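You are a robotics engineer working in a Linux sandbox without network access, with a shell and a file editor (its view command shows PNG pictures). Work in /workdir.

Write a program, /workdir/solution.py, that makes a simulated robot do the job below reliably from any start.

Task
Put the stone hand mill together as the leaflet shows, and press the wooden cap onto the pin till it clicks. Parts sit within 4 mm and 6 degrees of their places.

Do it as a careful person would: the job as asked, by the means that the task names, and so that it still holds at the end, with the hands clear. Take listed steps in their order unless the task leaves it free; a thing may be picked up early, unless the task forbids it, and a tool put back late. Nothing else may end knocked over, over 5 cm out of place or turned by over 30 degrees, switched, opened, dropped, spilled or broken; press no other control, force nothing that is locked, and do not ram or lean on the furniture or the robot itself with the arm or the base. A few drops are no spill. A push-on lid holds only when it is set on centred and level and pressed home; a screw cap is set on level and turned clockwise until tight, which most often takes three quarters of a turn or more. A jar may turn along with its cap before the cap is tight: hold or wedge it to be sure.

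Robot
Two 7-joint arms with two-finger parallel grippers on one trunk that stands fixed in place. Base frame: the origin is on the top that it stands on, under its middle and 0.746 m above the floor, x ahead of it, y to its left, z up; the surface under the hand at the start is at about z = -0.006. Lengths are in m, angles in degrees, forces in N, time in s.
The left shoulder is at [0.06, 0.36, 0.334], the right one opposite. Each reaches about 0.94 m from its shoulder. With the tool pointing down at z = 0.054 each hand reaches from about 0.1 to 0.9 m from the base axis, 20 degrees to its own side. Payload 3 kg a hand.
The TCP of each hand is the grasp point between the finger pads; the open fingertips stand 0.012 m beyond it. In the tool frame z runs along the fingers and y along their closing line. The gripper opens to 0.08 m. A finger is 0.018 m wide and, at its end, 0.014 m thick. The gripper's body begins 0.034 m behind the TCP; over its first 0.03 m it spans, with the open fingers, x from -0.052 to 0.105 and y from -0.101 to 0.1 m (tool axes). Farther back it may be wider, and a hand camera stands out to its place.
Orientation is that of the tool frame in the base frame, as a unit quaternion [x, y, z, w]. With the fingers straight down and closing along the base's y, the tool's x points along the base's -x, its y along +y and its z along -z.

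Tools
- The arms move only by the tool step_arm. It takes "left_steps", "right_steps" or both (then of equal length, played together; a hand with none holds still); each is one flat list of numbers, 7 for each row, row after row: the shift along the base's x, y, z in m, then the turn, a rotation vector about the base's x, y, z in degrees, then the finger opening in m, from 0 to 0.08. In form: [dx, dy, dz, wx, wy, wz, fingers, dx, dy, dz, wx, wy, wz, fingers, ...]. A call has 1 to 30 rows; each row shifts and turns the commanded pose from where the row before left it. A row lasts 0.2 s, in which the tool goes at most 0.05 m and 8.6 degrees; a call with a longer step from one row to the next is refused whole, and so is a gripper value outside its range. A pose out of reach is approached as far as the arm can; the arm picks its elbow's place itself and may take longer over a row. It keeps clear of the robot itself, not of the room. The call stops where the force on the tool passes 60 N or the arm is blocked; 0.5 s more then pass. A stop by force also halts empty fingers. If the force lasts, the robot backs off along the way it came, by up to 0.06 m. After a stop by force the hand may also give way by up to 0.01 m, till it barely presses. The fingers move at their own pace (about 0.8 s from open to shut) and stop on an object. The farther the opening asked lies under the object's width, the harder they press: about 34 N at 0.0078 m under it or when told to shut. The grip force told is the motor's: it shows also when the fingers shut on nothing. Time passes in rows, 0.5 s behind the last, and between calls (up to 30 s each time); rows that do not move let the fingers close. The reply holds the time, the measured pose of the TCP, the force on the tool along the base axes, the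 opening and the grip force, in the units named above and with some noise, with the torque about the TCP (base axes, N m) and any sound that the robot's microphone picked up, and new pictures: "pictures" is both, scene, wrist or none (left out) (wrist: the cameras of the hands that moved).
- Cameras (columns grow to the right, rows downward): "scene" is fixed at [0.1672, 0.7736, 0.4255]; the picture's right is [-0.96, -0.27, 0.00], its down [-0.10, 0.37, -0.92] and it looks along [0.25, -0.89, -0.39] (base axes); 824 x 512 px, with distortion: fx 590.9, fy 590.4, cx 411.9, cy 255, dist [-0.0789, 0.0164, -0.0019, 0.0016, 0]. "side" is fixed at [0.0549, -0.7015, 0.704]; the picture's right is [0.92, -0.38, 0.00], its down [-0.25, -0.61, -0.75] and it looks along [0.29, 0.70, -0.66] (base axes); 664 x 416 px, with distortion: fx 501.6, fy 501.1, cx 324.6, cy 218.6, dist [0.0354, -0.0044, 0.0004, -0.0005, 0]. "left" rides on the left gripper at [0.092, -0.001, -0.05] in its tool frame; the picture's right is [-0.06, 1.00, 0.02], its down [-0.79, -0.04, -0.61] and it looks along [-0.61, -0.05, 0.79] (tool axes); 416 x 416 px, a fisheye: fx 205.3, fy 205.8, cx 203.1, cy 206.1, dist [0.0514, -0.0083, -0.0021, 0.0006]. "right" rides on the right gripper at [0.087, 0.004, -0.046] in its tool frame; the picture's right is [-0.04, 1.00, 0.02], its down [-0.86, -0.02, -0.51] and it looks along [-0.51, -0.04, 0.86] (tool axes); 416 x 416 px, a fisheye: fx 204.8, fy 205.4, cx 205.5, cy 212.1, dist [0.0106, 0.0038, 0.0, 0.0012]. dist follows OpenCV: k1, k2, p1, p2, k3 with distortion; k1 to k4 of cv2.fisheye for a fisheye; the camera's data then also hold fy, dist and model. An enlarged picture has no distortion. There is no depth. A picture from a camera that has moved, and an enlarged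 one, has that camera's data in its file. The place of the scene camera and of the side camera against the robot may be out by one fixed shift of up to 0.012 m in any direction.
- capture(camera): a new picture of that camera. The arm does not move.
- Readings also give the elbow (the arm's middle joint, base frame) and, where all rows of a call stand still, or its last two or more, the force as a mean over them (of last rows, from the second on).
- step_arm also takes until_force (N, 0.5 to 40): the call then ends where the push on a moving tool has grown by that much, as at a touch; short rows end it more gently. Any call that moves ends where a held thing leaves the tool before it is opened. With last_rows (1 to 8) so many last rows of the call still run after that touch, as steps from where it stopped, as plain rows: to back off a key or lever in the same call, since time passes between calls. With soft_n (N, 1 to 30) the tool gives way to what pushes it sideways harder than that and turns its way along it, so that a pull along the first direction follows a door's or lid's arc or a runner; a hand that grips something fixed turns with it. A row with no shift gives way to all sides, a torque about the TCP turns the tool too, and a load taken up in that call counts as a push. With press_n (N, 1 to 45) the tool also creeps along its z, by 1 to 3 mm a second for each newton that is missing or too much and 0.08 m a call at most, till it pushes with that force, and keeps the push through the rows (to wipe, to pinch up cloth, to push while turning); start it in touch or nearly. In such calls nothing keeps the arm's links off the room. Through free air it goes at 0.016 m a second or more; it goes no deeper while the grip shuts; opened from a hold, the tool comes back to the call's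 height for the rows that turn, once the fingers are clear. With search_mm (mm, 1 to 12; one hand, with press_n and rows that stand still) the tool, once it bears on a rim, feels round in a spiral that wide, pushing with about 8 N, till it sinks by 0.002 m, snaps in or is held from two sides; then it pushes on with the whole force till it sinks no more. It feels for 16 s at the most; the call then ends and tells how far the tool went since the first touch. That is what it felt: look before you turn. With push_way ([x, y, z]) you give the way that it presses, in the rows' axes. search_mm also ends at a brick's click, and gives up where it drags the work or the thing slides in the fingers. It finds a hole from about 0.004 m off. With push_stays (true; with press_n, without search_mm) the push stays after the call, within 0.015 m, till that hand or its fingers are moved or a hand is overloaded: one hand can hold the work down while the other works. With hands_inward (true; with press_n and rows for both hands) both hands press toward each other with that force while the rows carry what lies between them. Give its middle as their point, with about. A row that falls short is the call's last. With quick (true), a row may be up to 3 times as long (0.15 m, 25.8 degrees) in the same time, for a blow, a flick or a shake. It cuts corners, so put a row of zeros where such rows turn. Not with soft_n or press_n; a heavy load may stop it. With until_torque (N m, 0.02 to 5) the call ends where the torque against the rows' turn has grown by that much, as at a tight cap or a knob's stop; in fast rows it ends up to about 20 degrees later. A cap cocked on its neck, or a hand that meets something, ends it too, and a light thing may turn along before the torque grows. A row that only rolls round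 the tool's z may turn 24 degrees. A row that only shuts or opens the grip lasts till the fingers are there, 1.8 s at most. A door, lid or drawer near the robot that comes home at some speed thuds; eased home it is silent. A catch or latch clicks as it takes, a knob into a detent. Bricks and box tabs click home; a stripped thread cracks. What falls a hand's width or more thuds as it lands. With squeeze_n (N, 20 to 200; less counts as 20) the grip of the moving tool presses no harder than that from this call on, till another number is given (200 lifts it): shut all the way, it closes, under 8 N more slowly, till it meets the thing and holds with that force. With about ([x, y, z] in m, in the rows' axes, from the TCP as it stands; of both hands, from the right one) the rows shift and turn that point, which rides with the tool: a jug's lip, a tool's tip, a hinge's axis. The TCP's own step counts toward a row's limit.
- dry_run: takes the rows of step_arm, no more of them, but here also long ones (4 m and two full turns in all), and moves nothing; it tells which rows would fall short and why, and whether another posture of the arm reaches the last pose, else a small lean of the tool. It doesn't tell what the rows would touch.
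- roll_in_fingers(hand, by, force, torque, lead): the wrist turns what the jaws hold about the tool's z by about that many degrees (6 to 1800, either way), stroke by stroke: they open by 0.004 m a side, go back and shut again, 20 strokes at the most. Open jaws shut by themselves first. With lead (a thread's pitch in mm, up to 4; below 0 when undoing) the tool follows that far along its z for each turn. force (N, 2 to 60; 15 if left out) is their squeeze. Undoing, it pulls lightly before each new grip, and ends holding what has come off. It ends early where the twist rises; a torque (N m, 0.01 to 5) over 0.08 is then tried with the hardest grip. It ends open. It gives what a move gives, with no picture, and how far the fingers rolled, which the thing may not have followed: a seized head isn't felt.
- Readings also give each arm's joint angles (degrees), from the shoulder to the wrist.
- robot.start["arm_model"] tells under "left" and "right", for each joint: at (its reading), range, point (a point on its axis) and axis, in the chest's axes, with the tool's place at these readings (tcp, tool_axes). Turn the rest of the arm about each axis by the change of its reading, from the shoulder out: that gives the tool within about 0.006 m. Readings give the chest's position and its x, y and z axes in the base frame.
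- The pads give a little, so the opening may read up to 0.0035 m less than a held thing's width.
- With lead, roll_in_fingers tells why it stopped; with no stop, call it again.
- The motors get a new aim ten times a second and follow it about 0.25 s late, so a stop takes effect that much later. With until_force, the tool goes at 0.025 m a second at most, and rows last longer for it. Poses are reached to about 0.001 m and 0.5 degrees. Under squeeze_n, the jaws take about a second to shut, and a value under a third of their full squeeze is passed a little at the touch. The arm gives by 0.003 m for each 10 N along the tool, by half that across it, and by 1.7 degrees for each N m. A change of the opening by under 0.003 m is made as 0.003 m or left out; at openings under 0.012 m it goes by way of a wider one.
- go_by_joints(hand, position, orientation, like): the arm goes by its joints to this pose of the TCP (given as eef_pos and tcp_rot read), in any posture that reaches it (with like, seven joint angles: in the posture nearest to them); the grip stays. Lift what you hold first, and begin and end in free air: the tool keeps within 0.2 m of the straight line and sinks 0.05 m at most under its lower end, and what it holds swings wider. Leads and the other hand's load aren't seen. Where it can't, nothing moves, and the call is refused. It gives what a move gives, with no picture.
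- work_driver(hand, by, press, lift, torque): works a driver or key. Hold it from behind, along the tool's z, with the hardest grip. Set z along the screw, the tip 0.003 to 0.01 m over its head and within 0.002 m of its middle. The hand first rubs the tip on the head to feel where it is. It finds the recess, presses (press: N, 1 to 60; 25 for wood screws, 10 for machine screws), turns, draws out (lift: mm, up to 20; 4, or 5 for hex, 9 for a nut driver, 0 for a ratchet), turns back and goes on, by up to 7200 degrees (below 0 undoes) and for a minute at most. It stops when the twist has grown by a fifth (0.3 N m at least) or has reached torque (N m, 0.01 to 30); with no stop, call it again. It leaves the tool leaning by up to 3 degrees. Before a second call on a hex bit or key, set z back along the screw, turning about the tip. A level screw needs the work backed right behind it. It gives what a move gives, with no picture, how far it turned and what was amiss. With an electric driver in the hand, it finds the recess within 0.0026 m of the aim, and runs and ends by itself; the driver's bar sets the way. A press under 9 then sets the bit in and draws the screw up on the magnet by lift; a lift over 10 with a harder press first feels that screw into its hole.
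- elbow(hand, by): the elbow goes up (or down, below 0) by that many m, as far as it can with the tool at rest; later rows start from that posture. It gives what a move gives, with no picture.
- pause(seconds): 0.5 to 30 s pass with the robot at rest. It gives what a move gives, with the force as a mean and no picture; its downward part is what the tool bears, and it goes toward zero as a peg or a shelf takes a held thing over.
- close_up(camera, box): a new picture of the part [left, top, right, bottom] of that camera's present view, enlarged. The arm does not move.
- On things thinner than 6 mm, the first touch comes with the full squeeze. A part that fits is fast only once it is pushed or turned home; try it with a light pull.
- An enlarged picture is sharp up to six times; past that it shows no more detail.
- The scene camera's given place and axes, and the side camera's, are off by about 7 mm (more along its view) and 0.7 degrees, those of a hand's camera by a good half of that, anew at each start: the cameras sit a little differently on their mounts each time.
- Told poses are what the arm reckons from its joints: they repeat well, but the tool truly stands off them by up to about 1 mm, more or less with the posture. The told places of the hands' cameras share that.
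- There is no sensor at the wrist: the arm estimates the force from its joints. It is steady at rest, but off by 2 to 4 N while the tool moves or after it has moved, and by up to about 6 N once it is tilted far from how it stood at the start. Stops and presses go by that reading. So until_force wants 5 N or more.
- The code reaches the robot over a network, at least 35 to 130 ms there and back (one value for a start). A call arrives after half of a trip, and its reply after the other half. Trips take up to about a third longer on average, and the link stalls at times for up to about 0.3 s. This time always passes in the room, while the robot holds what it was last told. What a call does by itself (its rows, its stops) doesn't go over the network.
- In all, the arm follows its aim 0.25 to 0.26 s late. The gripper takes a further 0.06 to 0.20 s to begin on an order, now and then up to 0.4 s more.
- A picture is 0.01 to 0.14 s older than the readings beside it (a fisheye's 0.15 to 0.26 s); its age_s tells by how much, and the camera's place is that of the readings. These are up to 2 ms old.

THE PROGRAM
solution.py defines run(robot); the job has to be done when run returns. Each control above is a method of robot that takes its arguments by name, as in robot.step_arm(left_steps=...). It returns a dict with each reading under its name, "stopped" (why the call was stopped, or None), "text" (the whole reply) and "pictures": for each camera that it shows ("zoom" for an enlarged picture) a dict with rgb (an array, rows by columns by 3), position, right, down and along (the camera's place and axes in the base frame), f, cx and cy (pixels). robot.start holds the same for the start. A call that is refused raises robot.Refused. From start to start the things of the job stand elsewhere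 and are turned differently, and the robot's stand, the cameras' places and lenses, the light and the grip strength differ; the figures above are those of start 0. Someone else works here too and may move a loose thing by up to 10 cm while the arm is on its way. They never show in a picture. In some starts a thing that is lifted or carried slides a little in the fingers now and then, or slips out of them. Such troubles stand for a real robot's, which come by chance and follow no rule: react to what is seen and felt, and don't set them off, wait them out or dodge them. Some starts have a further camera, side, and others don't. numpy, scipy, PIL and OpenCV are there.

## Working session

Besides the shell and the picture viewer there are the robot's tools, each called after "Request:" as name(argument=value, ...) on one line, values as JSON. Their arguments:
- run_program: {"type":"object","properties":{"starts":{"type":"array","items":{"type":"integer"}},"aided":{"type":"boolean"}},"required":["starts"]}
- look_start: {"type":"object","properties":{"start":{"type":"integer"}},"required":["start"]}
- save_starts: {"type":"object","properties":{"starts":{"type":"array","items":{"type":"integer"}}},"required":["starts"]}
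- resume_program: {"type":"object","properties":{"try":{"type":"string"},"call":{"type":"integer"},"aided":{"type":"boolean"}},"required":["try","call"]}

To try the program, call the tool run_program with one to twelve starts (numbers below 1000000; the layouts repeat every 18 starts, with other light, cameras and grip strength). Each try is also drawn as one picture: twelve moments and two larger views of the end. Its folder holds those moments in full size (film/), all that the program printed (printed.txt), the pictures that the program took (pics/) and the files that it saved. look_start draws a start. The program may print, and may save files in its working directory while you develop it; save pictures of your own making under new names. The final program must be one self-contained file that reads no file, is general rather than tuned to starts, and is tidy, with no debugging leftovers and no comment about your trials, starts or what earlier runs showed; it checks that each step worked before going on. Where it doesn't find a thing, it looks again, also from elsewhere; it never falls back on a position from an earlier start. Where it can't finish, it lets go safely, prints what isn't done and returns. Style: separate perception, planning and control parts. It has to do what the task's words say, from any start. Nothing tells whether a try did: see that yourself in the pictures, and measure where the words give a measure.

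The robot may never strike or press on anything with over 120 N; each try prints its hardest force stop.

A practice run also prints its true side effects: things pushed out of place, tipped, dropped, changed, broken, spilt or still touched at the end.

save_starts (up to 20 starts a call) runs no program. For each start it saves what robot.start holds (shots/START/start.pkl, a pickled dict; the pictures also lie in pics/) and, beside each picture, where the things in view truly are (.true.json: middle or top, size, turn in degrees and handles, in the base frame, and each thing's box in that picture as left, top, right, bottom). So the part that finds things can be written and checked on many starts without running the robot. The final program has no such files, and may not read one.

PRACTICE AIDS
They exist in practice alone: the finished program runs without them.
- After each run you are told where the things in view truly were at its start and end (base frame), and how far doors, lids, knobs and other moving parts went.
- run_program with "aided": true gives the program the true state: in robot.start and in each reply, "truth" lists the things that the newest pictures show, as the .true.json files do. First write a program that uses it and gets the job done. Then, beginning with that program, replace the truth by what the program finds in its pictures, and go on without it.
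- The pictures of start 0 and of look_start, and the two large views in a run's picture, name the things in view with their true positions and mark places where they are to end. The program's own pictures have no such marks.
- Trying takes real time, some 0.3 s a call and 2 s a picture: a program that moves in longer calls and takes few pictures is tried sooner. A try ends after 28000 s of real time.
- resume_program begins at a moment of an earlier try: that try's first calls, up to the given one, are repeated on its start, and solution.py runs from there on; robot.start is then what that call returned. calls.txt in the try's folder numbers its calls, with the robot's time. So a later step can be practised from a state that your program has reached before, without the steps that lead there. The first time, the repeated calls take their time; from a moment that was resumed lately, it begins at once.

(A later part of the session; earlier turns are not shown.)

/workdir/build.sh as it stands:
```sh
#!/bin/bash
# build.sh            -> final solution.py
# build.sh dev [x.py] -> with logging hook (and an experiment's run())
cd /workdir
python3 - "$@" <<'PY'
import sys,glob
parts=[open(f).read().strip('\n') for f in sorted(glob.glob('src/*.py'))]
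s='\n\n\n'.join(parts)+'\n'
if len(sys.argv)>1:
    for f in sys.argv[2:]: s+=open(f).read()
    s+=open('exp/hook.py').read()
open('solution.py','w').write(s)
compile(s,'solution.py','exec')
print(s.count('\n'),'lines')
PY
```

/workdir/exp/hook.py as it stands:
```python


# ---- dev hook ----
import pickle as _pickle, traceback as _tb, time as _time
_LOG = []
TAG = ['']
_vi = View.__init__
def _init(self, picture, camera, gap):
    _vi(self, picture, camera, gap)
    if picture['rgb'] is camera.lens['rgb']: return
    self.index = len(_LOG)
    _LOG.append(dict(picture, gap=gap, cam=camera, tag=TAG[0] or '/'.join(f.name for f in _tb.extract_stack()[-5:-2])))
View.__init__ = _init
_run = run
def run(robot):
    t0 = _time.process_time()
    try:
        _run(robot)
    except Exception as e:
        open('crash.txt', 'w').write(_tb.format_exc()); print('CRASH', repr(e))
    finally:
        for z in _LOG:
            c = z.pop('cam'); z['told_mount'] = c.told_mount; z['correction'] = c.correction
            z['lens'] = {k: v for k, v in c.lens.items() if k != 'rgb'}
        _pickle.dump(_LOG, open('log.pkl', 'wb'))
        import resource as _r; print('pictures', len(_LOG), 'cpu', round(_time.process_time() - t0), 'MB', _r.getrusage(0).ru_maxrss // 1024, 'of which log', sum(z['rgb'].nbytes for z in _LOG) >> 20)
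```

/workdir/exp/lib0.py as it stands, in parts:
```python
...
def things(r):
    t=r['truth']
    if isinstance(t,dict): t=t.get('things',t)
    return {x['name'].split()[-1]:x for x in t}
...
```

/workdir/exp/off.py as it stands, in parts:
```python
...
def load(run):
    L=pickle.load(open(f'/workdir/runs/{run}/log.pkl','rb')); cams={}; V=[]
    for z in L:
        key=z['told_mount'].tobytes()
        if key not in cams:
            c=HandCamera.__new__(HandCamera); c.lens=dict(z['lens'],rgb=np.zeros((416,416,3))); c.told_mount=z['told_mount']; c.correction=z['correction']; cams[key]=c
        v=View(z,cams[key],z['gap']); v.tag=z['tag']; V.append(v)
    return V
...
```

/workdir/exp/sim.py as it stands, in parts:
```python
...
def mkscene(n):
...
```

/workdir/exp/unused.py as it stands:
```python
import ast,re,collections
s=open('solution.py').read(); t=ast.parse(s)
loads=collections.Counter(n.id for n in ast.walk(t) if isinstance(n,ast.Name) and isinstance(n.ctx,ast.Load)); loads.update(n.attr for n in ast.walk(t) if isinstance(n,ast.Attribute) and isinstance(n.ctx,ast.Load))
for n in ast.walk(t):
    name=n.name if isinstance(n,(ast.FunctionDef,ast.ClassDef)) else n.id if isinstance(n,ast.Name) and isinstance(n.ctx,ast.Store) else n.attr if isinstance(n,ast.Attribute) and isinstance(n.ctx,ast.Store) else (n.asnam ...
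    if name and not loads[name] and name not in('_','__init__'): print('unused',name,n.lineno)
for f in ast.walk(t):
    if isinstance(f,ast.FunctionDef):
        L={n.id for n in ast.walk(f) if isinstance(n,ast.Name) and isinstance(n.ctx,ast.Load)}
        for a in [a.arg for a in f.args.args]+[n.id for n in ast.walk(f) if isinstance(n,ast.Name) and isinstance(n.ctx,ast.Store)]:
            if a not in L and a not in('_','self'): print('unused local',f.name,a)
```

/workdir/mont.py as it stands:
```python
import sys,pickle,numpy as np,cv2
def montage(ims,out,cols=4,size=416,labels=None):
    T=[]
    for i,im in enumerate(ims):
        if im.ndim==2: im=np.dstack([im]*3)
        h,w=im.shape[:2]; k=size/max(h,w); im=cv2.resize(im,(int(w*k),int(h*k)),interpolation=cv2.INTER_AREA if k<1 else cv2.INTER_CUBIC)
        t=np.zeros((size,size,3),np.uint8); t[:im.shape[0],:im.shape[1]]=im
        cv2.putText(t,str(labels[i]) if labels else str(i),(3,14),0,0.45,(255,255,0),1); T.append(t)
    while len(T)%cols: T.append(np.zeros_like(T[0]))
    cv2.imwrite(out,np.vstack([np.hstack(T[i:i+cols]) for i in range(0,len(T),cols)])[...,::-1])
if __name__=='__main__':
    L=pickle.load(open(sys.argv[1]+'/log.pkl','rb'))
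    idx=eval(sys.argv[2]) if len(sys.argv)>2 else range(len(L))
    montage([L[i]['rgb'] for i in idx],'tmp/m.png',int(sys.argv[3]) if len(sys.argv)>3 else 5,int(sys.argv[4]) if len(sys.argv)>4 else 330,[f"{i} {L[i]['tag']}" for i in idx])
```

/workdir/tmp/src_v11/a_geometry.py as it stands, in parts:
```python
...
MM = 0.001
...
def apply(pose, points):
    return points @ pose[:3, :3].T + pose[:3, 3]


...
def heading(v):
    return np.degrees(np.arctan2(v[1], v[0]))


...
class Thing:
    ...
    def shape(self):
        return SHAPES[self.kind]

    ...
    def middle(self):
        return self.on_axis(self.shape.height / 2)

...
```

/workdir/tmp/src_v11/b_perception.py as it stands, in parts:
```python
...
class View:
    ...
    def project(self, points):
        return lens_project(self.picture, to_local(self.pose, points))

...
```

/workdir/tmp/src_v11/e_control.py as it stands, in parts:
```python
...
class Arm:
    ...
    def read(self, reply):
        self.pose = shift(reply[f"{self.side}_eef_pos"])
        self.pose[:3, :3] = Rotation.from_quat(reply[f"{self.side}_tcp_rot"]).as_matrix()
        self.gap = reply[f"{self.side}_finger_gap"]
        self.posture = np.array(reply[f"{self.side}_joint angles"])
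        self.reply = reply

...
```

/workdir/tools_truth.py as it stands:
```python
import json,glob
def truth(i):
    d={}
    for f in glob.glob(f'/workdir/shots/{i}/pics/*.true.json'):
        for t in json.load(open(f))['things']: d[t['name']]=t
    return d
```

Request:
run_program(starts=[144,145,146,147,148,149,150,151,152,153,154,155])

```text
start 144: the program ran to its end; ended at 812 s after 507 calls; force stops 0; side effects: none; picture: runs/056_start144/film.png
truly, at the start (base frame, m): stone mill base middle [0.261, -0.005, 0.023], turned -85.0 degrees; steel pivot pin middle [0.331, -0.197, 0.036], turned 139.0 degrees; upper millstone middle [0.307, 0.229, 0.019], turned 143.0 degrees; wooden bridge middle [0.407, -0.369, 0.003], turned -65.0 degrees; wooden mill handle middle [0.267, -0.362, 0.039], turned 145.0 degrees; wooden pin cap middle [0.423, -0.252, 0.005], turned -35.0 degrees; hand mill leaflet middle [0.569, -0.028, 0.127], turned -86.0 degrees; beech socket board middle [0.289, -0.243, 0.006], turned -87.0 degrees; square beech board middle [0.271, 0.211, -0.001], turned -92.0 degrees
truly, at the end (base frame, m): stone mill base middle [0.262, -0.005, 0.023], turned -85.0 degrees; steel pivot pin middle [0.262, -0.005, 0.06], turned 126.0 degrees; upper millstone middle [0.263, -0.006, 0.06], turned 60.0 degrees; wooden bridge middle [0.262, -0.005, 0.074], turned 60.0 degrees; wooden mill handle middle [0.22, 0.018, 0.098], turned 74.0 degrees; wooden pin cap middle [0.262, -0.005, 0.094], turned 27.0 degrees
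Trouble: the pin slipped out of the fingers.
The mill is assembled.
pictures 124 cpu 161 MB 384 of which log 61

start 145: the program ran to its end; ended at 662 s after 436 calls; force stops 0; side effects: none; picture: runs/056_start145/film.png
truly, at the start (base frame, m): stone mill base middle [0.354, 0.097, 0.028], turned -105.0 degrees; steel pivot pin middle [0.352, -0.1, 0.042], turned -15.0 degrees; upper millstone middle [0.339, 0.367, 0.025], turned -6.0 degrees; wooden bridge middle [0.428, -0.206, 0.014], turned -143.0 degrees; wooden mill handle middle [0.25, -0.26, 0.045], turned -156.0 degrees; wooden pin cap middle [0.191, -0.253, 0.01], turned -56.0 degrees; hand mill leaflet middle [0.584, 0.128, 0.132], turned -91.0 degrees; square beech board middle [0.328, 0.329, 0.005], turned -87.0 degrees; beech socket board middle [0.306, -0.143, 0.011], turned -92.0 degrees
truly, at the end (base frame, m): stone mill base middle [0.353, 0.098, 0.028], turned -105.0 degrees; steel pivot pin middle [0.354, 0.098, 0.066], turned 30.0 degrees; upper millstone middle [0.354, 0.098, 0.066], turned 73.0 degrees; wooden bridge middle [0.354, 0.098, 0.08], turned -107.0 degrees; wooden mill handle middle [0.307, 0.113, 0.105], turned -72.0 degrees; wooden pin cap middle [0.354, 0.098, 0.102], turned 74.0 degrees
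The mill is assembled.
pictures 105 cpu 142 MB 368 of which log 51

start 146: the program ran to its end; ended at 661 s after 437 calls; force stops 0; side effects: none; picture: runs/056_start146/film.png
truly, at the start (base frame, m): stone mill base middle [0.313, 0.055, 0.024], turned -93.0 degrees; steel pivot pin middle [0.342, -0.153, 0.038], turned 14.0 degrees; upper millstone middle [0.347, 0.384, 0.018], turned 26.0 degrees; wooden bridge middle [0.218, -0.122, 0.013], turned -3.0 degrees; wooden mill handle middle [0.295, -0.314, 0.042], turned 152.0 degrees; wooden pin cap middle [0.18, -0.175, 0.004], turned -154.0 degrees; hand mill leaflet middle [0.558, 0.044, 0.125], turned -97.0 degrees; beech socket board middle [0.304, -0.178, 0.005], turned -85.0 degrees; square beech board middle [0.334, 0.328, -0.003], turned -87.0 degrees
truly, at the end (base frame, m): stone mill base middle [0.313, 0.055, 0.024], turned -93.0 degrees; upper millstone middle [0.314, 0.054, 0.064], turned 77.0 degrees; wooden bridge middle [0.314, 0.055, 0.08], turned -103.0 degrees; wooden mill handle middle [0.263, 0.066, 0.106], turned -179.0 degrees; wooden pin cap middle [0.314, 0.055, 0.103], turned 150.0 degrees
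The mill is assembled.
pictures 105 cpu 133 MB 360 of which log 51

start 147: the program ran to its end; ended at 790 s after 518 calls; force stops 0; side effects: none; picture: runs/056_start147/film.png
truly, at the start (base frame, m): stone mill base middle [0.247, 0.014, 0.026], turned -81.0 degrees; steel pivot pin middle [0.346, -0.182, 0.039], turned 23.0 degrees; upper millstone middle [0.316, 0.283, 0.022], turned -88.0 degrees; wooden bridge middle [0.238, -0.354, 0.013], turned 130.0 degrees; wooden mill handle middle [0.394, -0.202, 0.042], turned -150.0 degrees; wooden pin cap middle [0.399, -0.316, 0.008], turned -78.0 degrees; hand mill leaflet middle [0.544, 0.009, 0.131], turned -90.0 degrees; square beech board middle [0.3, 0.255, 0.003], turned -96.0 degrees; beech socket board middle [0.292, -0.252, 0.009], turned -89.0 degrees
truly, at the end (base frame, m): stone mill base middle [0.247, 0.013, 0.026], turned -81.0 degrees; steel pivot pin middle [0.248, 0.013, 0.062], turned -9.0 degrees; upper millstone middle [0.247, 0.013, 0.062], turned -118.0 degrees; wooden bridge middle [0.248, 0.014, 0.075], turned 61.0 degrees; wooden mill handle middle [0.289, -0.009, 0.099], turned -119.0 degrees; wooden pin cap middle [0.248, 0.013, 0.095], turned -6.0 degrees
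Trouble: the bridge slipped out of the fingers.
The mill is assembled.
pictures 124 cpu 177 MB 369 of which log 61

start 148: the program ran to its end; ended at 917 s after 564 calls; force stops 0; side effects: none; picture: runs/056_start148/film.png
truly, at the start (base frame, m): stone mill base middle [0.278, 0.12, 0.02], turned -84.0 degrees; steel pivot pin middle [0.279, -0.118, 0.034], turned -134.0 degrees; upper millstone middle [0.262, 0.374, 0.016], turned 72.0 degrees; wooden bridge middle [0.144, -0.076, 0.006], turned 141.0 degrees; wooden mill handle middle [0.224, -0.274, 0.037], turned -64.0 degrees; wooden pin cap middle [0.324, -0.164, 0.012], turned 93.0 degrees; hand mill leaflet middle [0.515, 0.085, 0.124], turned -92.0 degrees; square beech board middle [0.308, 0.359, -0.004], turned -64.0 degrees; beech socket board middle [0.245, -0.151, 0.003], turned -108.0 degrees
truly, at the end (base frame, m): stone mill base middle [0.279, 0.12, 0.02], turned -84.0 degrees; steel pivot pin middle [0.279, 0.12, 0.058], turned -125.0 degrees; upper millstone middle [0.28, 0.121, 0.058], turned 75.0 degrees; wooden bridge middle [0.279, 0.12, 0.072], turned -104.0 degrees; wooden mill handle middle [0.232, 0.133, 0.097], turned -131.0 degrees; wooden pin cap middle [0.279, 0.12, 0.093], turned 90.0 degrees
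Trouble: the cap seems to have moved.
Trouble: the left arm cannot get to its work.
The mill is assembled.
pictures 141 cpu 202 MB 370 of which log 66

start 149: the program ran to its end; ended at 938 s after 562 calls; force stops 0; side effects: none; picture: runs/056_start149/film.png
truly, at the start (base frame, m): stone mill base middle [0.276, 0.0, 0.028], turned -98.0 degrees; steel pivot pin middle [0.331, -0.194, 0.043], turned 146.0 degrees; upper millstone middle [0.249, 0.266, 0.024], turned 150.0 degrees; wooden bridge middle [0.409, -0.349, 0.008], turned -91.0 degrees; wooden mill handle middle [0.42, -0.226, 0.046], turned 100.0 degrees; wooden pin cap middle [0.345, -0.364, 0.009], turned -66.0 degrees; hand mill leaflet middle [0.53, 0.037, 0.13], turned -83.0 degrees; beech socket board middle [0.287, -0.246, 0.01], turned -85.0 degrees
truly, at the end (base frame, m): stone mill base middle [0.276, 0.0, 0.028], turned -98.0 degrees; steel pivot pin middle [0.276, 0.0, 0.068], turned 146.0 degrees; upper millstone middle [0.275, 0.0, 0.068], turned 70.0 degrees; wooden bridge middle [0.276, -0.001, 0.083], turned -110.0 degrees; wooden mill handle middle [0.225, 0.018, 0.11], turned 138.0 degrees; wooden pin cap middle [0.276, 0.0, 0.105], turned -55.0 degrees
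The mill is assembled.
pictures 126 cpu 177 MB 371 of which log 62

start 150: the program ran to its end; ended at 806 s after 509 calls; force stops 0; side effects: none; picture: runs/056_start150/film.png
truly, at the start (base frame, m): stone mill base middle [0.351, -0.027, 0.019], turned -92.0 degrees; steel pivot pin middle [0.375, -0.245, 0.032], turned -72.0 degrees; upper millstone middle [0.304, 0.245, 0.016], turned 127.0 degrees; wooden bridge middle [0.25, -0.388, 0.001], turned 94.0 degrees; wooden mill handle middle [0.435, -0.235, 0.035], turned -9.0 degrees; wooden pin cap middle [0.217, -0.265, 0.003], turned -156.0 degrees; hand mill leaflet middle [0.611, 0.006, 0.125], turned -85.0 degrees; beech socket board middle [0.337, -0.291, 0.004], turned -85.0 degrees; square beech board middle [0.28, 0.18, -0.003], turned -82.0 degrees
truly, at the end (base frame, m): stone mill base middle [0.352, -0.027, 0.019], turned -92.0 degrees; steel pivot pin middle [0.352, -0.027, 0.055], turned -93.0 degrees; upper millstone middle [0.351, -0.027, 0.055], turned 59.0 degrees; wooden bridge middle [0.352, -0.028, 0.068], turned -121.0 degrees; wooden mill handle middle [0.312, -0.004, 0.091], turned 2.0 degrees; wooden pin cap middle [0.352, -0.027, 0.087], turned 163.0 degrees
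Trouble: the bridge did not sit well in the fingers.
The mill is assembled.
pictures 121 cpu 172 MB 381 of which log 59

start 151: the program ran to its end; ended at 840 s after 527 calls; force stops 0; side effects: none; picture: runs/056_start151/film.png
truly, at the start (base frame, m): stone mill base middle [0.263, 0.066, 0.019], turned -112.0 degrees; steel pivot pin middle [0.278, -0.128, 0.033], turned 31.0 degrees; upper millstone middle [0.273, 0.354, 0.015], turned -180.0 degrees; wooden bridge middle [0.347, -0.102, 0.001], turned 104.0 degrees; wooden mill handle middle [0.237, -0.306, 0.036], turned 32.0 degrees; wooden pin cap middle [0.176, -0.109, 0.011], turned 7.0 degrees; hand mill leaflet middle [0.551, -0.003, 0.123], turned -96.0 degrees; beech socket board middle [0.235, -0.174, 0.003], turned -87.0 degrees; square beech board middle [0.29, 0.33, -0.005], turned -99.0 degrees
truly, at the end (base frame, m): stone mill base middle [0.263, 0.066, 0.019], turned -112.0 degrees; steel pivot pin middle [0.263, 0.066, 0.057], turned 63.0 degrees; upper millstone middle [0.264, 0.066, 0.057], turned -136.0 degrees; wooden bridge middle [0.263, 0.066, 0.071], turned -136.0 degrees; wooden mill handle middle [0.298, 0.03, 0.096], turned -61.0 degrees; wooden pin cap middle [0.264, 0.066, 0.092], turned 31.0 degrees
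The mill is assembled.
pictures 122 cpu 173 MB 371 of which log 60

start 152: the program ran to its end; ended at 648 s after 432 calls; force stops 0; side effects: none; picture: runs/056_start152/film.png
truly, at the start (base frame, m): stone mill base middle [0.355, -0.033, 0.023], turned -94.0 degrees; steel pivot pin middle [0.404, -0.229, 0.038], turned 27.0 degrees; upper millstone middle [0.3, 0.205, 0.018], turned 104.0 degrees; wooden bridge middle [0.326, -0.417, 0.001], turned 170.0 degrees; wooden mill handle middle [0.279, -0.252, 0.052], turned 58.0 degrees; wooden pin cap middle [0.235, -0.361, 0.004], turned 167.0 degrees; hand mill leaflet middle [0.616, 0.004, 0.124], turned -84.0 degrees; beech socket board middle [0.362, -0.283, 0.005], turned -83.0 degrees; square beech board middle [0.275, 0.187, -0.003], turned -86.0 degrees
truly, at the end (base frame, m): stone mill base middle [0.356, -0.034, 0.023], turned -94.0 degrees; steel pivot pin middle [0.356, -0.034, 0.063], turned 59.0 degrees; upper millstone middle [0.355, -0.034, 0.064], turned 61.0 degrees; wooden bridge middle [0.356, -0.034, 0.079], turned -119.0 degrees; wooden mill handle middle [0.308, -0.008, 0.106], turned 95.0 degrees; wooden pin cap middle [0.356, -0.034, 0.101], turned 63.0 degrees
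The mill is assembled.
pictures 105 cpu 135 MB 390 of which log 51

start 153: the program ran to its end; ended at 723 s after 466 calls; force stops 0; side effects: none; picture: runs/056_start153/film.png
truly, at the start (base frame, m): stone mill base middle [0.318, -0.003, 0.024], turned -79.0 degrees; steel pivot pin middle [0.367, -0.19, 0.039], turned 170.0 degrees; upper millstone middle [0.304, 0.253, 0.019], turned 149.0 degrees; wooden bridge middle [0.252, -0.366, 0.003], turned -167.0 degrees; wooden mill handle middle [0.393, -0.211, 0.053], turned -43.0 degrees; wooden pin cap middle [0.363, -0.377, 0.005], turned -162.0 degrees; hand mill leaflet middle [0.6, -0.007, 0.126], turned -91.0 degrees; square beech board middle [0.282, 0.261, -0.002], turned -111.0 degrees; beech socket board middle [0.315, -0.234, 0.006], turned -94.0 degrees
truly, at the end (base frame, m): stone mill base middle [0.318, -0.003, 0.024], turned -79.0 degrees; steel pivot pin middle [0.318, -0.003, 0.065], turned 153.0 degrees; upper millstone middle [0.317, -0.003, 0.065], turned 49.0 degrees; wooden bridge middle [0.318, -0.002, 0.08], turned 48.0 degrees; wooden mill handle middle [0.277, 0.033, 0.107], turned -8.0 degrees; wooden pin cap middle [0.318, -0.003, 0.103], turned -117.0 degrees
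The mill is assembled.
pictures 112 cpu 146 MB 372 of which log 55

start 154: the program ran to its end; ended at 732 s after 473 calls; force stops 0; side effects: none; picture: runs/056_start154/film.png
truly, at the start (base frame, m): stone mill base middle [0.312, -0.088, 0.026], turned -93.0 degrees; steel pivot pin middle [0.363, -0.265, 0.04], turned 126.0 degrees; upper millstone middle [0.358, 0.152, 0.021], turned -26.0 degrees; wooden bridge middle [0.316, -0.463, 0.006], turned -32.0 degrees; wooden mill handle middle [0.169, -0.254, 0.009], turned 81.0 degrees; wooden pin cap middle [0.387, -0.323, 0.018], turned -103.0 degrees; hand mill leaflet middle [0.603, -0.1, 0.129], turned -100.0 degrees; beech socket board middle [0.313, -0.307, 0.009], turned -95.0 degrees; square beech board middle [0.322, 0.14, 0.001], turned -96.0 degrees
truly, at the end (base frame, m): stone mill base middle [0.313, -0.088, 0.026], turned -93.0 degrees; steel pivot pin middle [0.312, -0.088, 0.065], turned 157.0 degrees; upper millstone middle [0.312, -0.088, 0.065], turned -62.0 degrees; wooden bridge middle [0.312, -0.088, 0.08], turned 118.0 degrees; wooden mill handle middle [0.357, -0.064, 0.105], turned 149.0 degrees; wooden pin cap middle [0.312, -0.088, 0.101], turned -79.0 degrees
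The mill is assembled.
pictures 112 cpu 153 MB 377 of which log 55

start 155: the program ran to its end; ended at 681 s after 435 calls; force stops 0; side effects: none; picture: runs/056_start155/film.png
truly, at the start (base frame, m): stone mill base middle [0.294, 0.01, 0.023], turned -90.0 degrees; steel pivot pin middle [0.416, -0.241, 0.037], turned -62.0 degrees; upper millstone middle [0.301, 0.272, 0.019], turned -49.0 degrees; wooden bridge middle [0.421, -0.406, 0.009], turned -90.0 degrees; wooden mill handle middle [0.356, -0.317, 0.051], turned 125.0 degrees; wooden pin cap middle [0.199, -0.291, 0.005], turned 81.0 degrees; hand mill leaflet middle [0.604, -0.012, 0.126], turned -90.0 degrees; beech socket board middle [0.356, -0.268, 0.006], turned -111.0 degrees; square beech board middle [0.296, 0.273, -0.002], turned -74.0 degrees
truly, at the end (base frame, m): stone mill base middle [0.295, 0.008, 0.023], turned -90.0 degrees; steel pivot pin middle [0.295, 0.008, 0.062], turned -5.0 degrees; upper millstone middle [0.293, 0.009, 0.062], turned -136.0 degrees; wooden bridge middle [0.294, 0.008, 0.077], turned 44.0 degrees; wooden mill handle middle [0.33, -0.028, 0.102], turned 168.0 degrees; wooden pin cap middle [0.295, 0.008, 0.099], turned 44.0 degrees
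The mill is assembled.
pictures 105 cpu 146 MB 382 of which log 51
```

```bash
cd /workdir && ./build.sh; grep -v " ask " runs/056_start148/trace.txt | grep -E "choose|!!|identify cap|find_held cap|put_away" | cut -c1-170 | tail -14; grep -B7 -A3 "!! the left arm" runs/056_start148/trace.txt | cut -c1-200;  grep -B9 "!! the bridge" runs/056_start150/trace.txt | cut -c1-170; grep -A8 "> press_cap" runs/056_start145/trace.txt | cut -c1-200
```

```text
2283 lines
[505s c321 p76]   choose Plan(right cost 1.8 grip 0.8 lean 11>12 final -> cap([278.8 120.7  92.3] y-12 t0.0 q0.91)) 3.1s
[526s c329 p77] !! the cap seems to have moved
[541s c340 p83]   identify cap([ 300.3 -123.3   21.4] y-153 t90.1 q0.88) 11.3s
[564s c351 p86]   choose Plan(left cost 12.2 grip 0.3 lean 44>46 final -> cap([278.6 120.4  92.3] y109 t0.0 q0.88)) 2.0s
[600s c368 p89]   find_held cap([ 298.9 -120.7   49.2] y116 t139.7 q0.64) 1.0s
[600s c368 p89] !! the left arm cannot get to its work
[600s c368 p89] > put_away left
[600s c370 p90]   find_held cap([ 297.8 -118.9   54.4] y116 t159.3 q0.87) 0.2s
[628s c386 p96]   identify cap([ 300.  -119.    16.8] y119 t43.0 q0.51) 14.7s
[709s c437 p109]   identify cap([ 237.3 -141.    12.3] y-6 t0.6 q0.91) 7.9s
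[729s c447 p112]   choose Plan(left cost 1.6 grip 0.8 lean 11>11 final -> cap([278.6 120.6  92.3] y-9 t0.0 q0.91)) 2.9s
[763s c464 p115]   find_held cap([ 237.6 -141.2   41.6] y-3 t0.6 q0.96) 0.2s
[770s c471 p117]   find_held cap([287.2 112.  116.2] y-9 t0.1 q0.85) 0.2s
[831s c515 p129]   choose Plan(left cost 3.3 grip 0.0 lean 22>22 final -> handle([231.4 133.9  97.7] y-90 t0.1 q0.89)) 3.0s
[597s c364 p88]     l  ask [0. 0. 0.] err [-0.1 -0.3  1. ] z 27.2 F [ 0.6 -1.5  0.3] gap 29.6  head pan, tilt: [17.5, 68.1]
[597s c364 p88] > lift left
[598s c365 p88]     l  ask [0. 0. 8.] err [ 0.3 -0.5  0.8] z 35.4 F [ 1.4 -2.4 -3.4] gap 29.6  head pan, tilt: [17.5, 68.1]
[600s c366 p88]     l  ask [ 0.  0. 22.] err [-0.3  0.8 -0.5] z 56.4 F [-0.4 -1.8 -3. ] gap 29.6  head pan, tilt: [17.5, 68.1]
[600s c366 p88] > sees_load left
[600s c368 p89]   find_held cap([ 298.9 -120.7   49.2] y116 t139.7 q0.64) 1.0s
[600s c368 p89] > insert left cap([278.6 120.4  92.3] y109 t0.0 q0.88)
[600s c368 p89] !! the left arm cannot get to its work
[600s c368 p89] > put_away left
[600s c368 p89] > sees_load left
[600s c370 p90]   find_held cap([ 297.8 -118.9   54.4] y116 t159.3 q0.87) 0.2s
[456s c281 p69]     r  ask [ 0.  0. 22.] err [0.1 0.2 0.7] z 41.5 F [0.3 1.9 3.9] gap 17.5  head pan, tilt: [-5.4, 61.8]
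[456s c281 p69] > sees_load right
[456s c283 p70]   find_held bridge([ 223.3 -388.9   32.1] y140 t177.5 q0.85) 0.9s
[456s c283 p70] > lower right
[463s c284 p70]     r {'until_force': 6} ask [  0.   -0.1 -30.1] err [0.4 0.  0.1] z 11.0 F [0.8 2.1 3.6] gap 17.5  head pan, tilt: [-5.4, 61.8]
[463s c284 p70] > release right
[464s c285 p70]     r  ask [0. 0. 0.] err [ 0.2  0.  -0. ] z 10.9 F [0.9 2.1 3.7] gap 27.5  head pan, tilt: [-5.4, 61.8]
[465s c286 p70]     r  ask [ 0.  0. 12.] err [-0.1  0.1  0.1] z 23.0 F [0.2 1.6 2.5] gap 27.5  head pan, tilt: [-5.4, 61.8]
[466s c287 p70]     r  ask [ 0.  0. 20.] err [-0.2  0.2  0. ] z 43.0 F [-0.6  2.1  3.6] gap 27.5  head pan, tilt: [-5.4, 61.8]
[466s c287 p70] !! the bridge did not sit well in the fingers
[548s c365 p87] > press_cap
[558s c366 p87]     l  ask [0. 0. 0.] err [ 0.2  0.1 -0.4] z 176.0 F [-0.2  0.1 -1.9] gap 0.0  
[561s c367 p87]     l J 2.5s dq 1 [ 39  -3   3 157   0  26   0] ask [ 10.9  -7.7 -40.1] err [-0.  -0.3  0.1] z 136.3 F [-0.1  0.7 -1.2] gap 0.0  
[562s c368 p87]     l  ask [ 0.   0.1 -3.5] err [-0.1  0.1 -0.2] z 132.5 F [-0.4  0.3 -1.1] gap 0.0  
[564s c369 p87]     l {'until_force': 8} ask [  0.1  -0.  -19.9] err [ 0.7 -0.7 12.1] z 124.8 F [-0.6  0.1  0.8] gap 0.0  heard: snap stopped in row 9 (left hand): force
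[566s c370 p87]     l {'press_n': 18} ask [0. 0. 0.] err [ 0.4 -0.5  0. ] z 124.8 F [-1.4  1.1 19.5] gap 0.0  
[568s c371 p87]     l  ask [ 0.  0. 30.] err [-1.5  1.1 -7.4] z 147.4 F [ 0.6  0.1 -1.2] gap 0.0  
[568s c372 p87]     l  ask [ 1.5 -1.1  7.4] err [ 0.5  0.1 -0.1] z 154.7 F [ 0.7  0.3 -0.9] gap 0.0  
[568s c372 p87] > review
```

```bash
cd /workdir && cat exp/leaf.py; ls shots | sort -n | tr '\n' ' '; cat > tmp/leaf2.py <<'EOF'
exec(open('exp/off.py').read())
ims=[];lab=[]
for run in sorted(glob.glob('runs/056_*'))+sorted(glob.glob('runs/038_*')):
    run=run[5:]; T=pickle.load(open(f'runs/{run}/scene.pkl','rb'))[0] if glob.glob(f'runs/{run}/scene.pkl') else None
    if not T: continue
    pose=T['leaflet'][0]; u,v=np.meshgrid(np.linspace(210,-210,420),np.linspace(300,0,300))
    P=apply(pose,np.stack([v*0.5,u,v*0.866+3],-1).reshape(-1,3)*MM); best=None
    for view in load(run)[:3]:
        if view.picture['rgb'].shape[0]!=416 or 'find_base' not in view.tag: continue
        px=view.project(P).reshape(300,420,2).astype(np.float32)
        im=cv2.remap(view.picture['rgb'],px[...,0],px[...,1],cv2.INTER_CUBIC)
        if best is None or np.percentile(im,10)>np.percentile(best,10): best=im
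    ims.append(np.clip(best*(200/np.percentile(best,80)),0,255).astype(np.uint8)); lab.append(run[9:])
montage(ims,'tmp/m.png',6,250,lab)
EOF
python3 tmp/leaf2.py
```

```text
exec(open('exp/off.py').read())
ims=[];lab=[]
for n in range(38):
    S=pickle.load(open(f'shots/{n}/start.pkl','rb')); T=truth(n)['hand mill leaflet']
    pose=turn((T['yaw']+90)*Z); foot=np.array(T['centre'])-0.0965*pose[:3,0]; foot[2]=T['centre'][2]-0.130; pose[:3,3]=foot
    u,v=np.meshgrid(np.linspace(0.23,-0.23,460),np.linspace(0.32,-0.02,340))
    P=apply(pose,np.dstack([v*0.5,u,v*0.866]))
    best=None
    for name in ('side',):
        if name not in S['pictures']: continue
        p=S['pictures'][name]; px=lens_project(p,to_local(camera_pose(p),P))
        im=sample(p['rgb'],px); im=np.clip(im*(170/np.median(im)),0,255).astype(np.uint8); ims.append(im); lab.append(n)
print(len(ims)); montage(ims[:20],'tmp/m.png',5,300,lab)
0 1 2 3 4 5 6 7 8 9 10 11 12 13 14 15 16 17 18 19 20 21 22 23 24 25 26 27 28 29 30 31 32 33 34 35 36 37 
```

View /workdir/tmp/m.png

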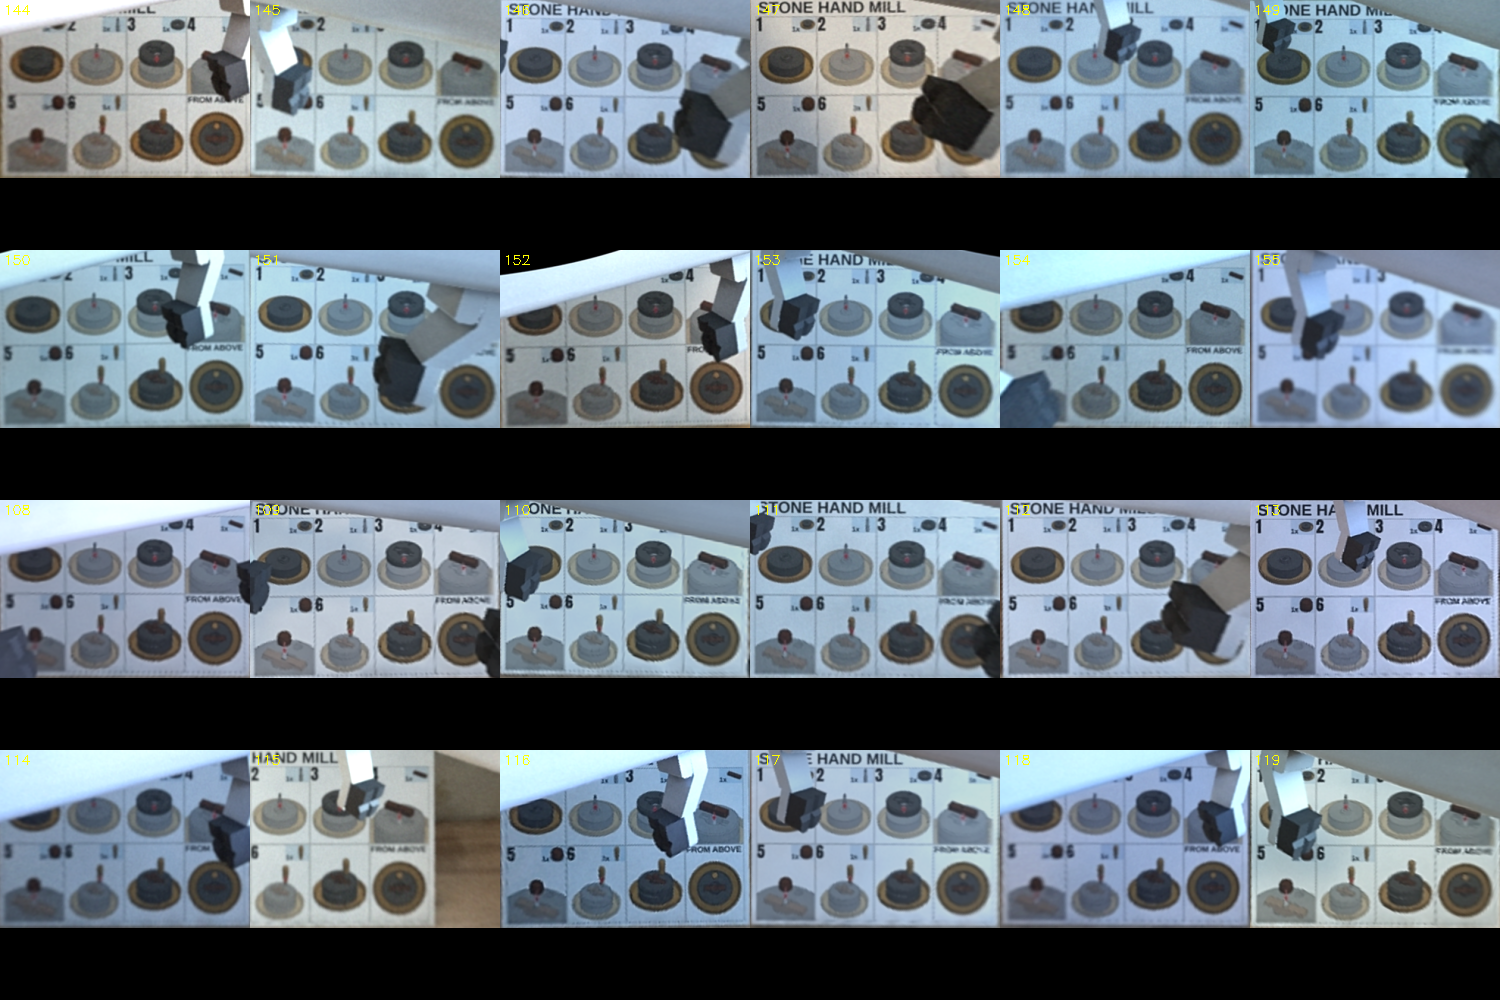

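```bash
cd /workdir && head -30 exp/lay.py; cat > tmp/l1.py <<'EOF'
__name__='y'
exec(open('exp/sim.py').read())
for n in range(18):
    sc=mkscene(n); b=sc.things['base'].middle
    print(n,f's{sc.scale:.2f} b{b[0]*1e3:.0f},{b[1]*1e3:.0f}',' '.join(f"{k[:3]} {t.middle[0]*1e3:.0f},{(t.middle-b)[1]*1e3:.0f}"+(f"/{heading(t.pose[:3,0]):.0f}" if k in('rack','leaflet') else f"t{t.tilt:.0f}" if t.tilt>3 else '') for k in ('leaflet','board','stone','rack','pin','bridge','cap','handle') if k in sc.things for t in [sc.things[k]]))
EOF
python3 tmp/l1.py
```

```text
exec(open('exp/off.py').read())
ims=[]
for n in range(18):
    T=truth(n); S=pickle.load(open(f'shots/{n}/start.pkl','rb')); out=[]
    im=np.full((560,560,3),255,np.uint8)
    px=lambda p:(int(200-p[1]*620),int(500-p[0]*620))
    for c,r in (((0.06,-0.36),0.075),((0.06,-0.36),0.29),((0,0),0.05)): cv2.circle(im,px(c),int(r*620),(150,150,150),1)
    for k,v in T.items():
        c=np.array(v['centre']); R=turn(v['yaw']*Z)[:2,:2]; s=np.array(v['size'][:2])/2
        col={'bridge':(200,0,0),'handle':(0,150,0),'cap':(0,0,0),'pin':(0,0,255)}.get(k.split()[-1],(120,120,120))
        if k.split()[-1] in('base','millstone','cap','pin'): cv2.circle(im,px(c),int(s[0]*620),col,2)
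        else: cv2.polylines(im,[np.array([px(c[:2]+R@(s*q)) for q in ((1,1),(1,-1),(-1,-1),(-1,1))])],True,col,2)
        if k.split()[-1] in ('bridge','handle','cap','pin'):
            d=c[:2]-[0.06,-0.36]; out.append(f"{k.split()[-1][:3]} r{length(d)*1e3:.0f}"+(f" a{abs(wrap(2*(v['yaw']-heading(d)))/2):.0f} t{v['tilt']}/{truth(n+18).get(k,{}).get('tilt')}" if 'bridge' in k or v['tilt']>20 else ''))
    L=T['hand mill leaflet']['centre']
    print(n,' | '.join(out),'leaf',L[:2],'base y',T['stone mill base']['centre'][1],'hands',np.round(S['left_eef_pos'],2),np.round(S['right_eef_pos'],2)); ims.append(im)
montage(ims,'tmp/m.png',6,280)
0 s0.98 b261,-5 lea 473,-30/4 boa 271,216 sto 307,234 rac 289,-238/-87 pin 331,-192 bri 407,-364 cap 423,-247 han 267,-357
1 s1.00 b354,97 lea 488,33/-1 boa 328,232 sto 339,270 rac 306,-240/-92 pin 352,-197 bri 427,-303t8 cap 191,-350 han 250,-357
2 s1.08 b313,55 lea 462,1/-7 boa 334,273 sto 347,329 rac 304,-233/-85 pin 342,-208 bri 218,-177 cap 180,-230 han 295,-369
3 s0.95 b247,14 lea 448,-5/0 boa 300,241 sto 316,269 rac 292,-266/-89 pin 346,-196 bri 238,-368t11 cap 399,-330 han 394,-216
4 s1.00 b278,120 lea 419,-32/-2 boa 308,239 sto 262,254 rac 245,-271/-108 pin 279,-238 bri 144,-196t8 cap 324,-284 han 224,-394
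5 s1.07 b276,0 lea 434,25/7 boa 264,280 sto 249,266 rac 287,-246/-85 pin 331,-194 bri 407,-352t90 cap 345,-364 han 420,-226
6 s0.93 b351,-27 lea 515,25/5 boa 280,207 sto 304,272 rac 337,-264/-85 pin 375,-218 bri 249,-361t31 cap 217,-238 han 435,-208
7 s0.99 b263,66 lea 455,-59/-6 boa 290,264 sto 273,288 pin 278,-194 bri 348,-167t90 cap 176,-175 han 237,-372
8 s1.07 b355,-33 lea 520,27/6 boa 275,220 sto 300,238 rac 362,-250/-83 pin 404,-196 bri 326,-384 cap 235,-328 han 279,-219
9 s1.07 b318,-3 lea 504,-2/-1 boa 282,264 sto 304,256 rac 315,-231/-94 pin 367,-187 bri 252,-363 cap 363,-374 han 394,-208
10 s1.03 b312,-88 lea 508,5/-10 boa 322,228 sto 358,240 rac 313,-219/-95 pin 363,-177 bri 316,-375 cap 387,-235 han 177,-171t86
11 s1.03 b294,10 lea 507,-22/0 boa 296,263 sto 301,262 rac 356,-278/-111 pin 416,-251 bri 420,-415t15 cap 199,-301 han 356,-327
12 s0.98 b320,50 lea 489,77/11 boa 305,252 sto 337,242 rac 336,-216/-84 pin 375,-168 bri 476,-229 cap 436,-337 han 261,-365t86
13 s0.96 b264,31 lea 477,5/-6 boa 313,224 sto 344,225 rac 257,-263/-101 pin 308,-229 bri 378,-206t31 cap 131,-270 han 352,-317
14 s0.98 b284,18 lea 468,2/1 boa 284,216 sto 253,252 rac 287,-239/-85 pin 301,-197 bri 164,-227t8 cap 340,-228 han 420,-191
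15 s0.93 b318,37 lea 489,-61/6 boa 329,211 sto 305,237 rac 308,-221/-74 pin 336,-195 bri 220,-195 cap 295,-162 han 247,-352
16 s1.00 b324,65 lea 490,6/3 boa 302,203 sto 315,225 rac 362,-274/-48 pin 368,-188 bri 235,-253t11 cap 409,-148 han 333,-361
17 s1.00 b280,-225 lea 462,-65/0 boa 285,221 sto 265,219 rac 268,-271/-86 pin 309,-222 bri 131,-342 cap 271,-327 han 374,-187
```

```bash
cd /workdir && ./build.sh && diff solution.py tmp/final_v11.py && echo same; wc -l solution.py; awk 'length>120{print FILENAME":"FNR}' src/*.py; python3 exp/unused.py; sed -n 1,80p solution.py
```

```text
2283 lines
same
2283 solution.py
unused run 2279
"""Assemble the stone hand mill: pin, upper stone, bridge, cap (pressed till it clicks), handle.

Geometry:   poses, and the shapes of the parts and of the hand.
Perception: finds those shapes in the hand cameras' pictures and calibrates the cameras.
Planning:   chooses viewpoints, grips and routes that keep clear of everything.
Control:    drives the arms and carries out the steps, checking each one.

Poses are 4 x 4 matrices in the base frame, in metres. Shapes are written in millimetres
for a mill of nominal size; the size of the mill at hand is measured on its base.
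"""
import heapq
import itertools
import re
from dataclasses import dataclass, replace
from functools import cached_property, lru_cache

import cv2
import numpy as np
from scipy.optimize import least_squares
from scipy.spatial.transform import Rotation

# ======================================================================================
# Geometry
# ======================================================================================

MM = 0.001
X, Y, Z = np.eye(3)


def unit(v):
    return v / np.maximum(np.linalg.norm(v, axis=-1, keepdims=True), 1e-12)


def length(v):
    return np.linalg.norm(v, axis=-1)


def dot(a, b):
    return (a * b).sum(-1, keepdims=True)


def shift(v):
    pose = np.eye(4)
    pose[:3, 3] = v
    return pose


def turn(degrees):
    """The pose that turns by a rotation vector."""
    pose = np.eye(4)
    pose[:3, :3] = cv2.Rodrigues(np.radians(np.asarray(degrees, float)))[0]
    return pose


def turn_about(point, degrees):
    return shift(point) @ turn(degrees) @ shift(-point)


def inverse(pose):
    return np.linalg.inv(pose)


def origin(pose):
    return pose[:3, 3]


def axis(pose):
    return pose[:3, 2]


def apply(pose, points):
    return points @ pose[:3, :3].T + pose[:3, 3]


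def to_local(pose, points):
    return (points - pose[:3, 3]) @ pose[:3, :3]


def turn_between(start, end):
    return Rotation.from_matrix(end[:3, :3] @ start[:3, :3].T).as_rotvec(degrees=True)
```

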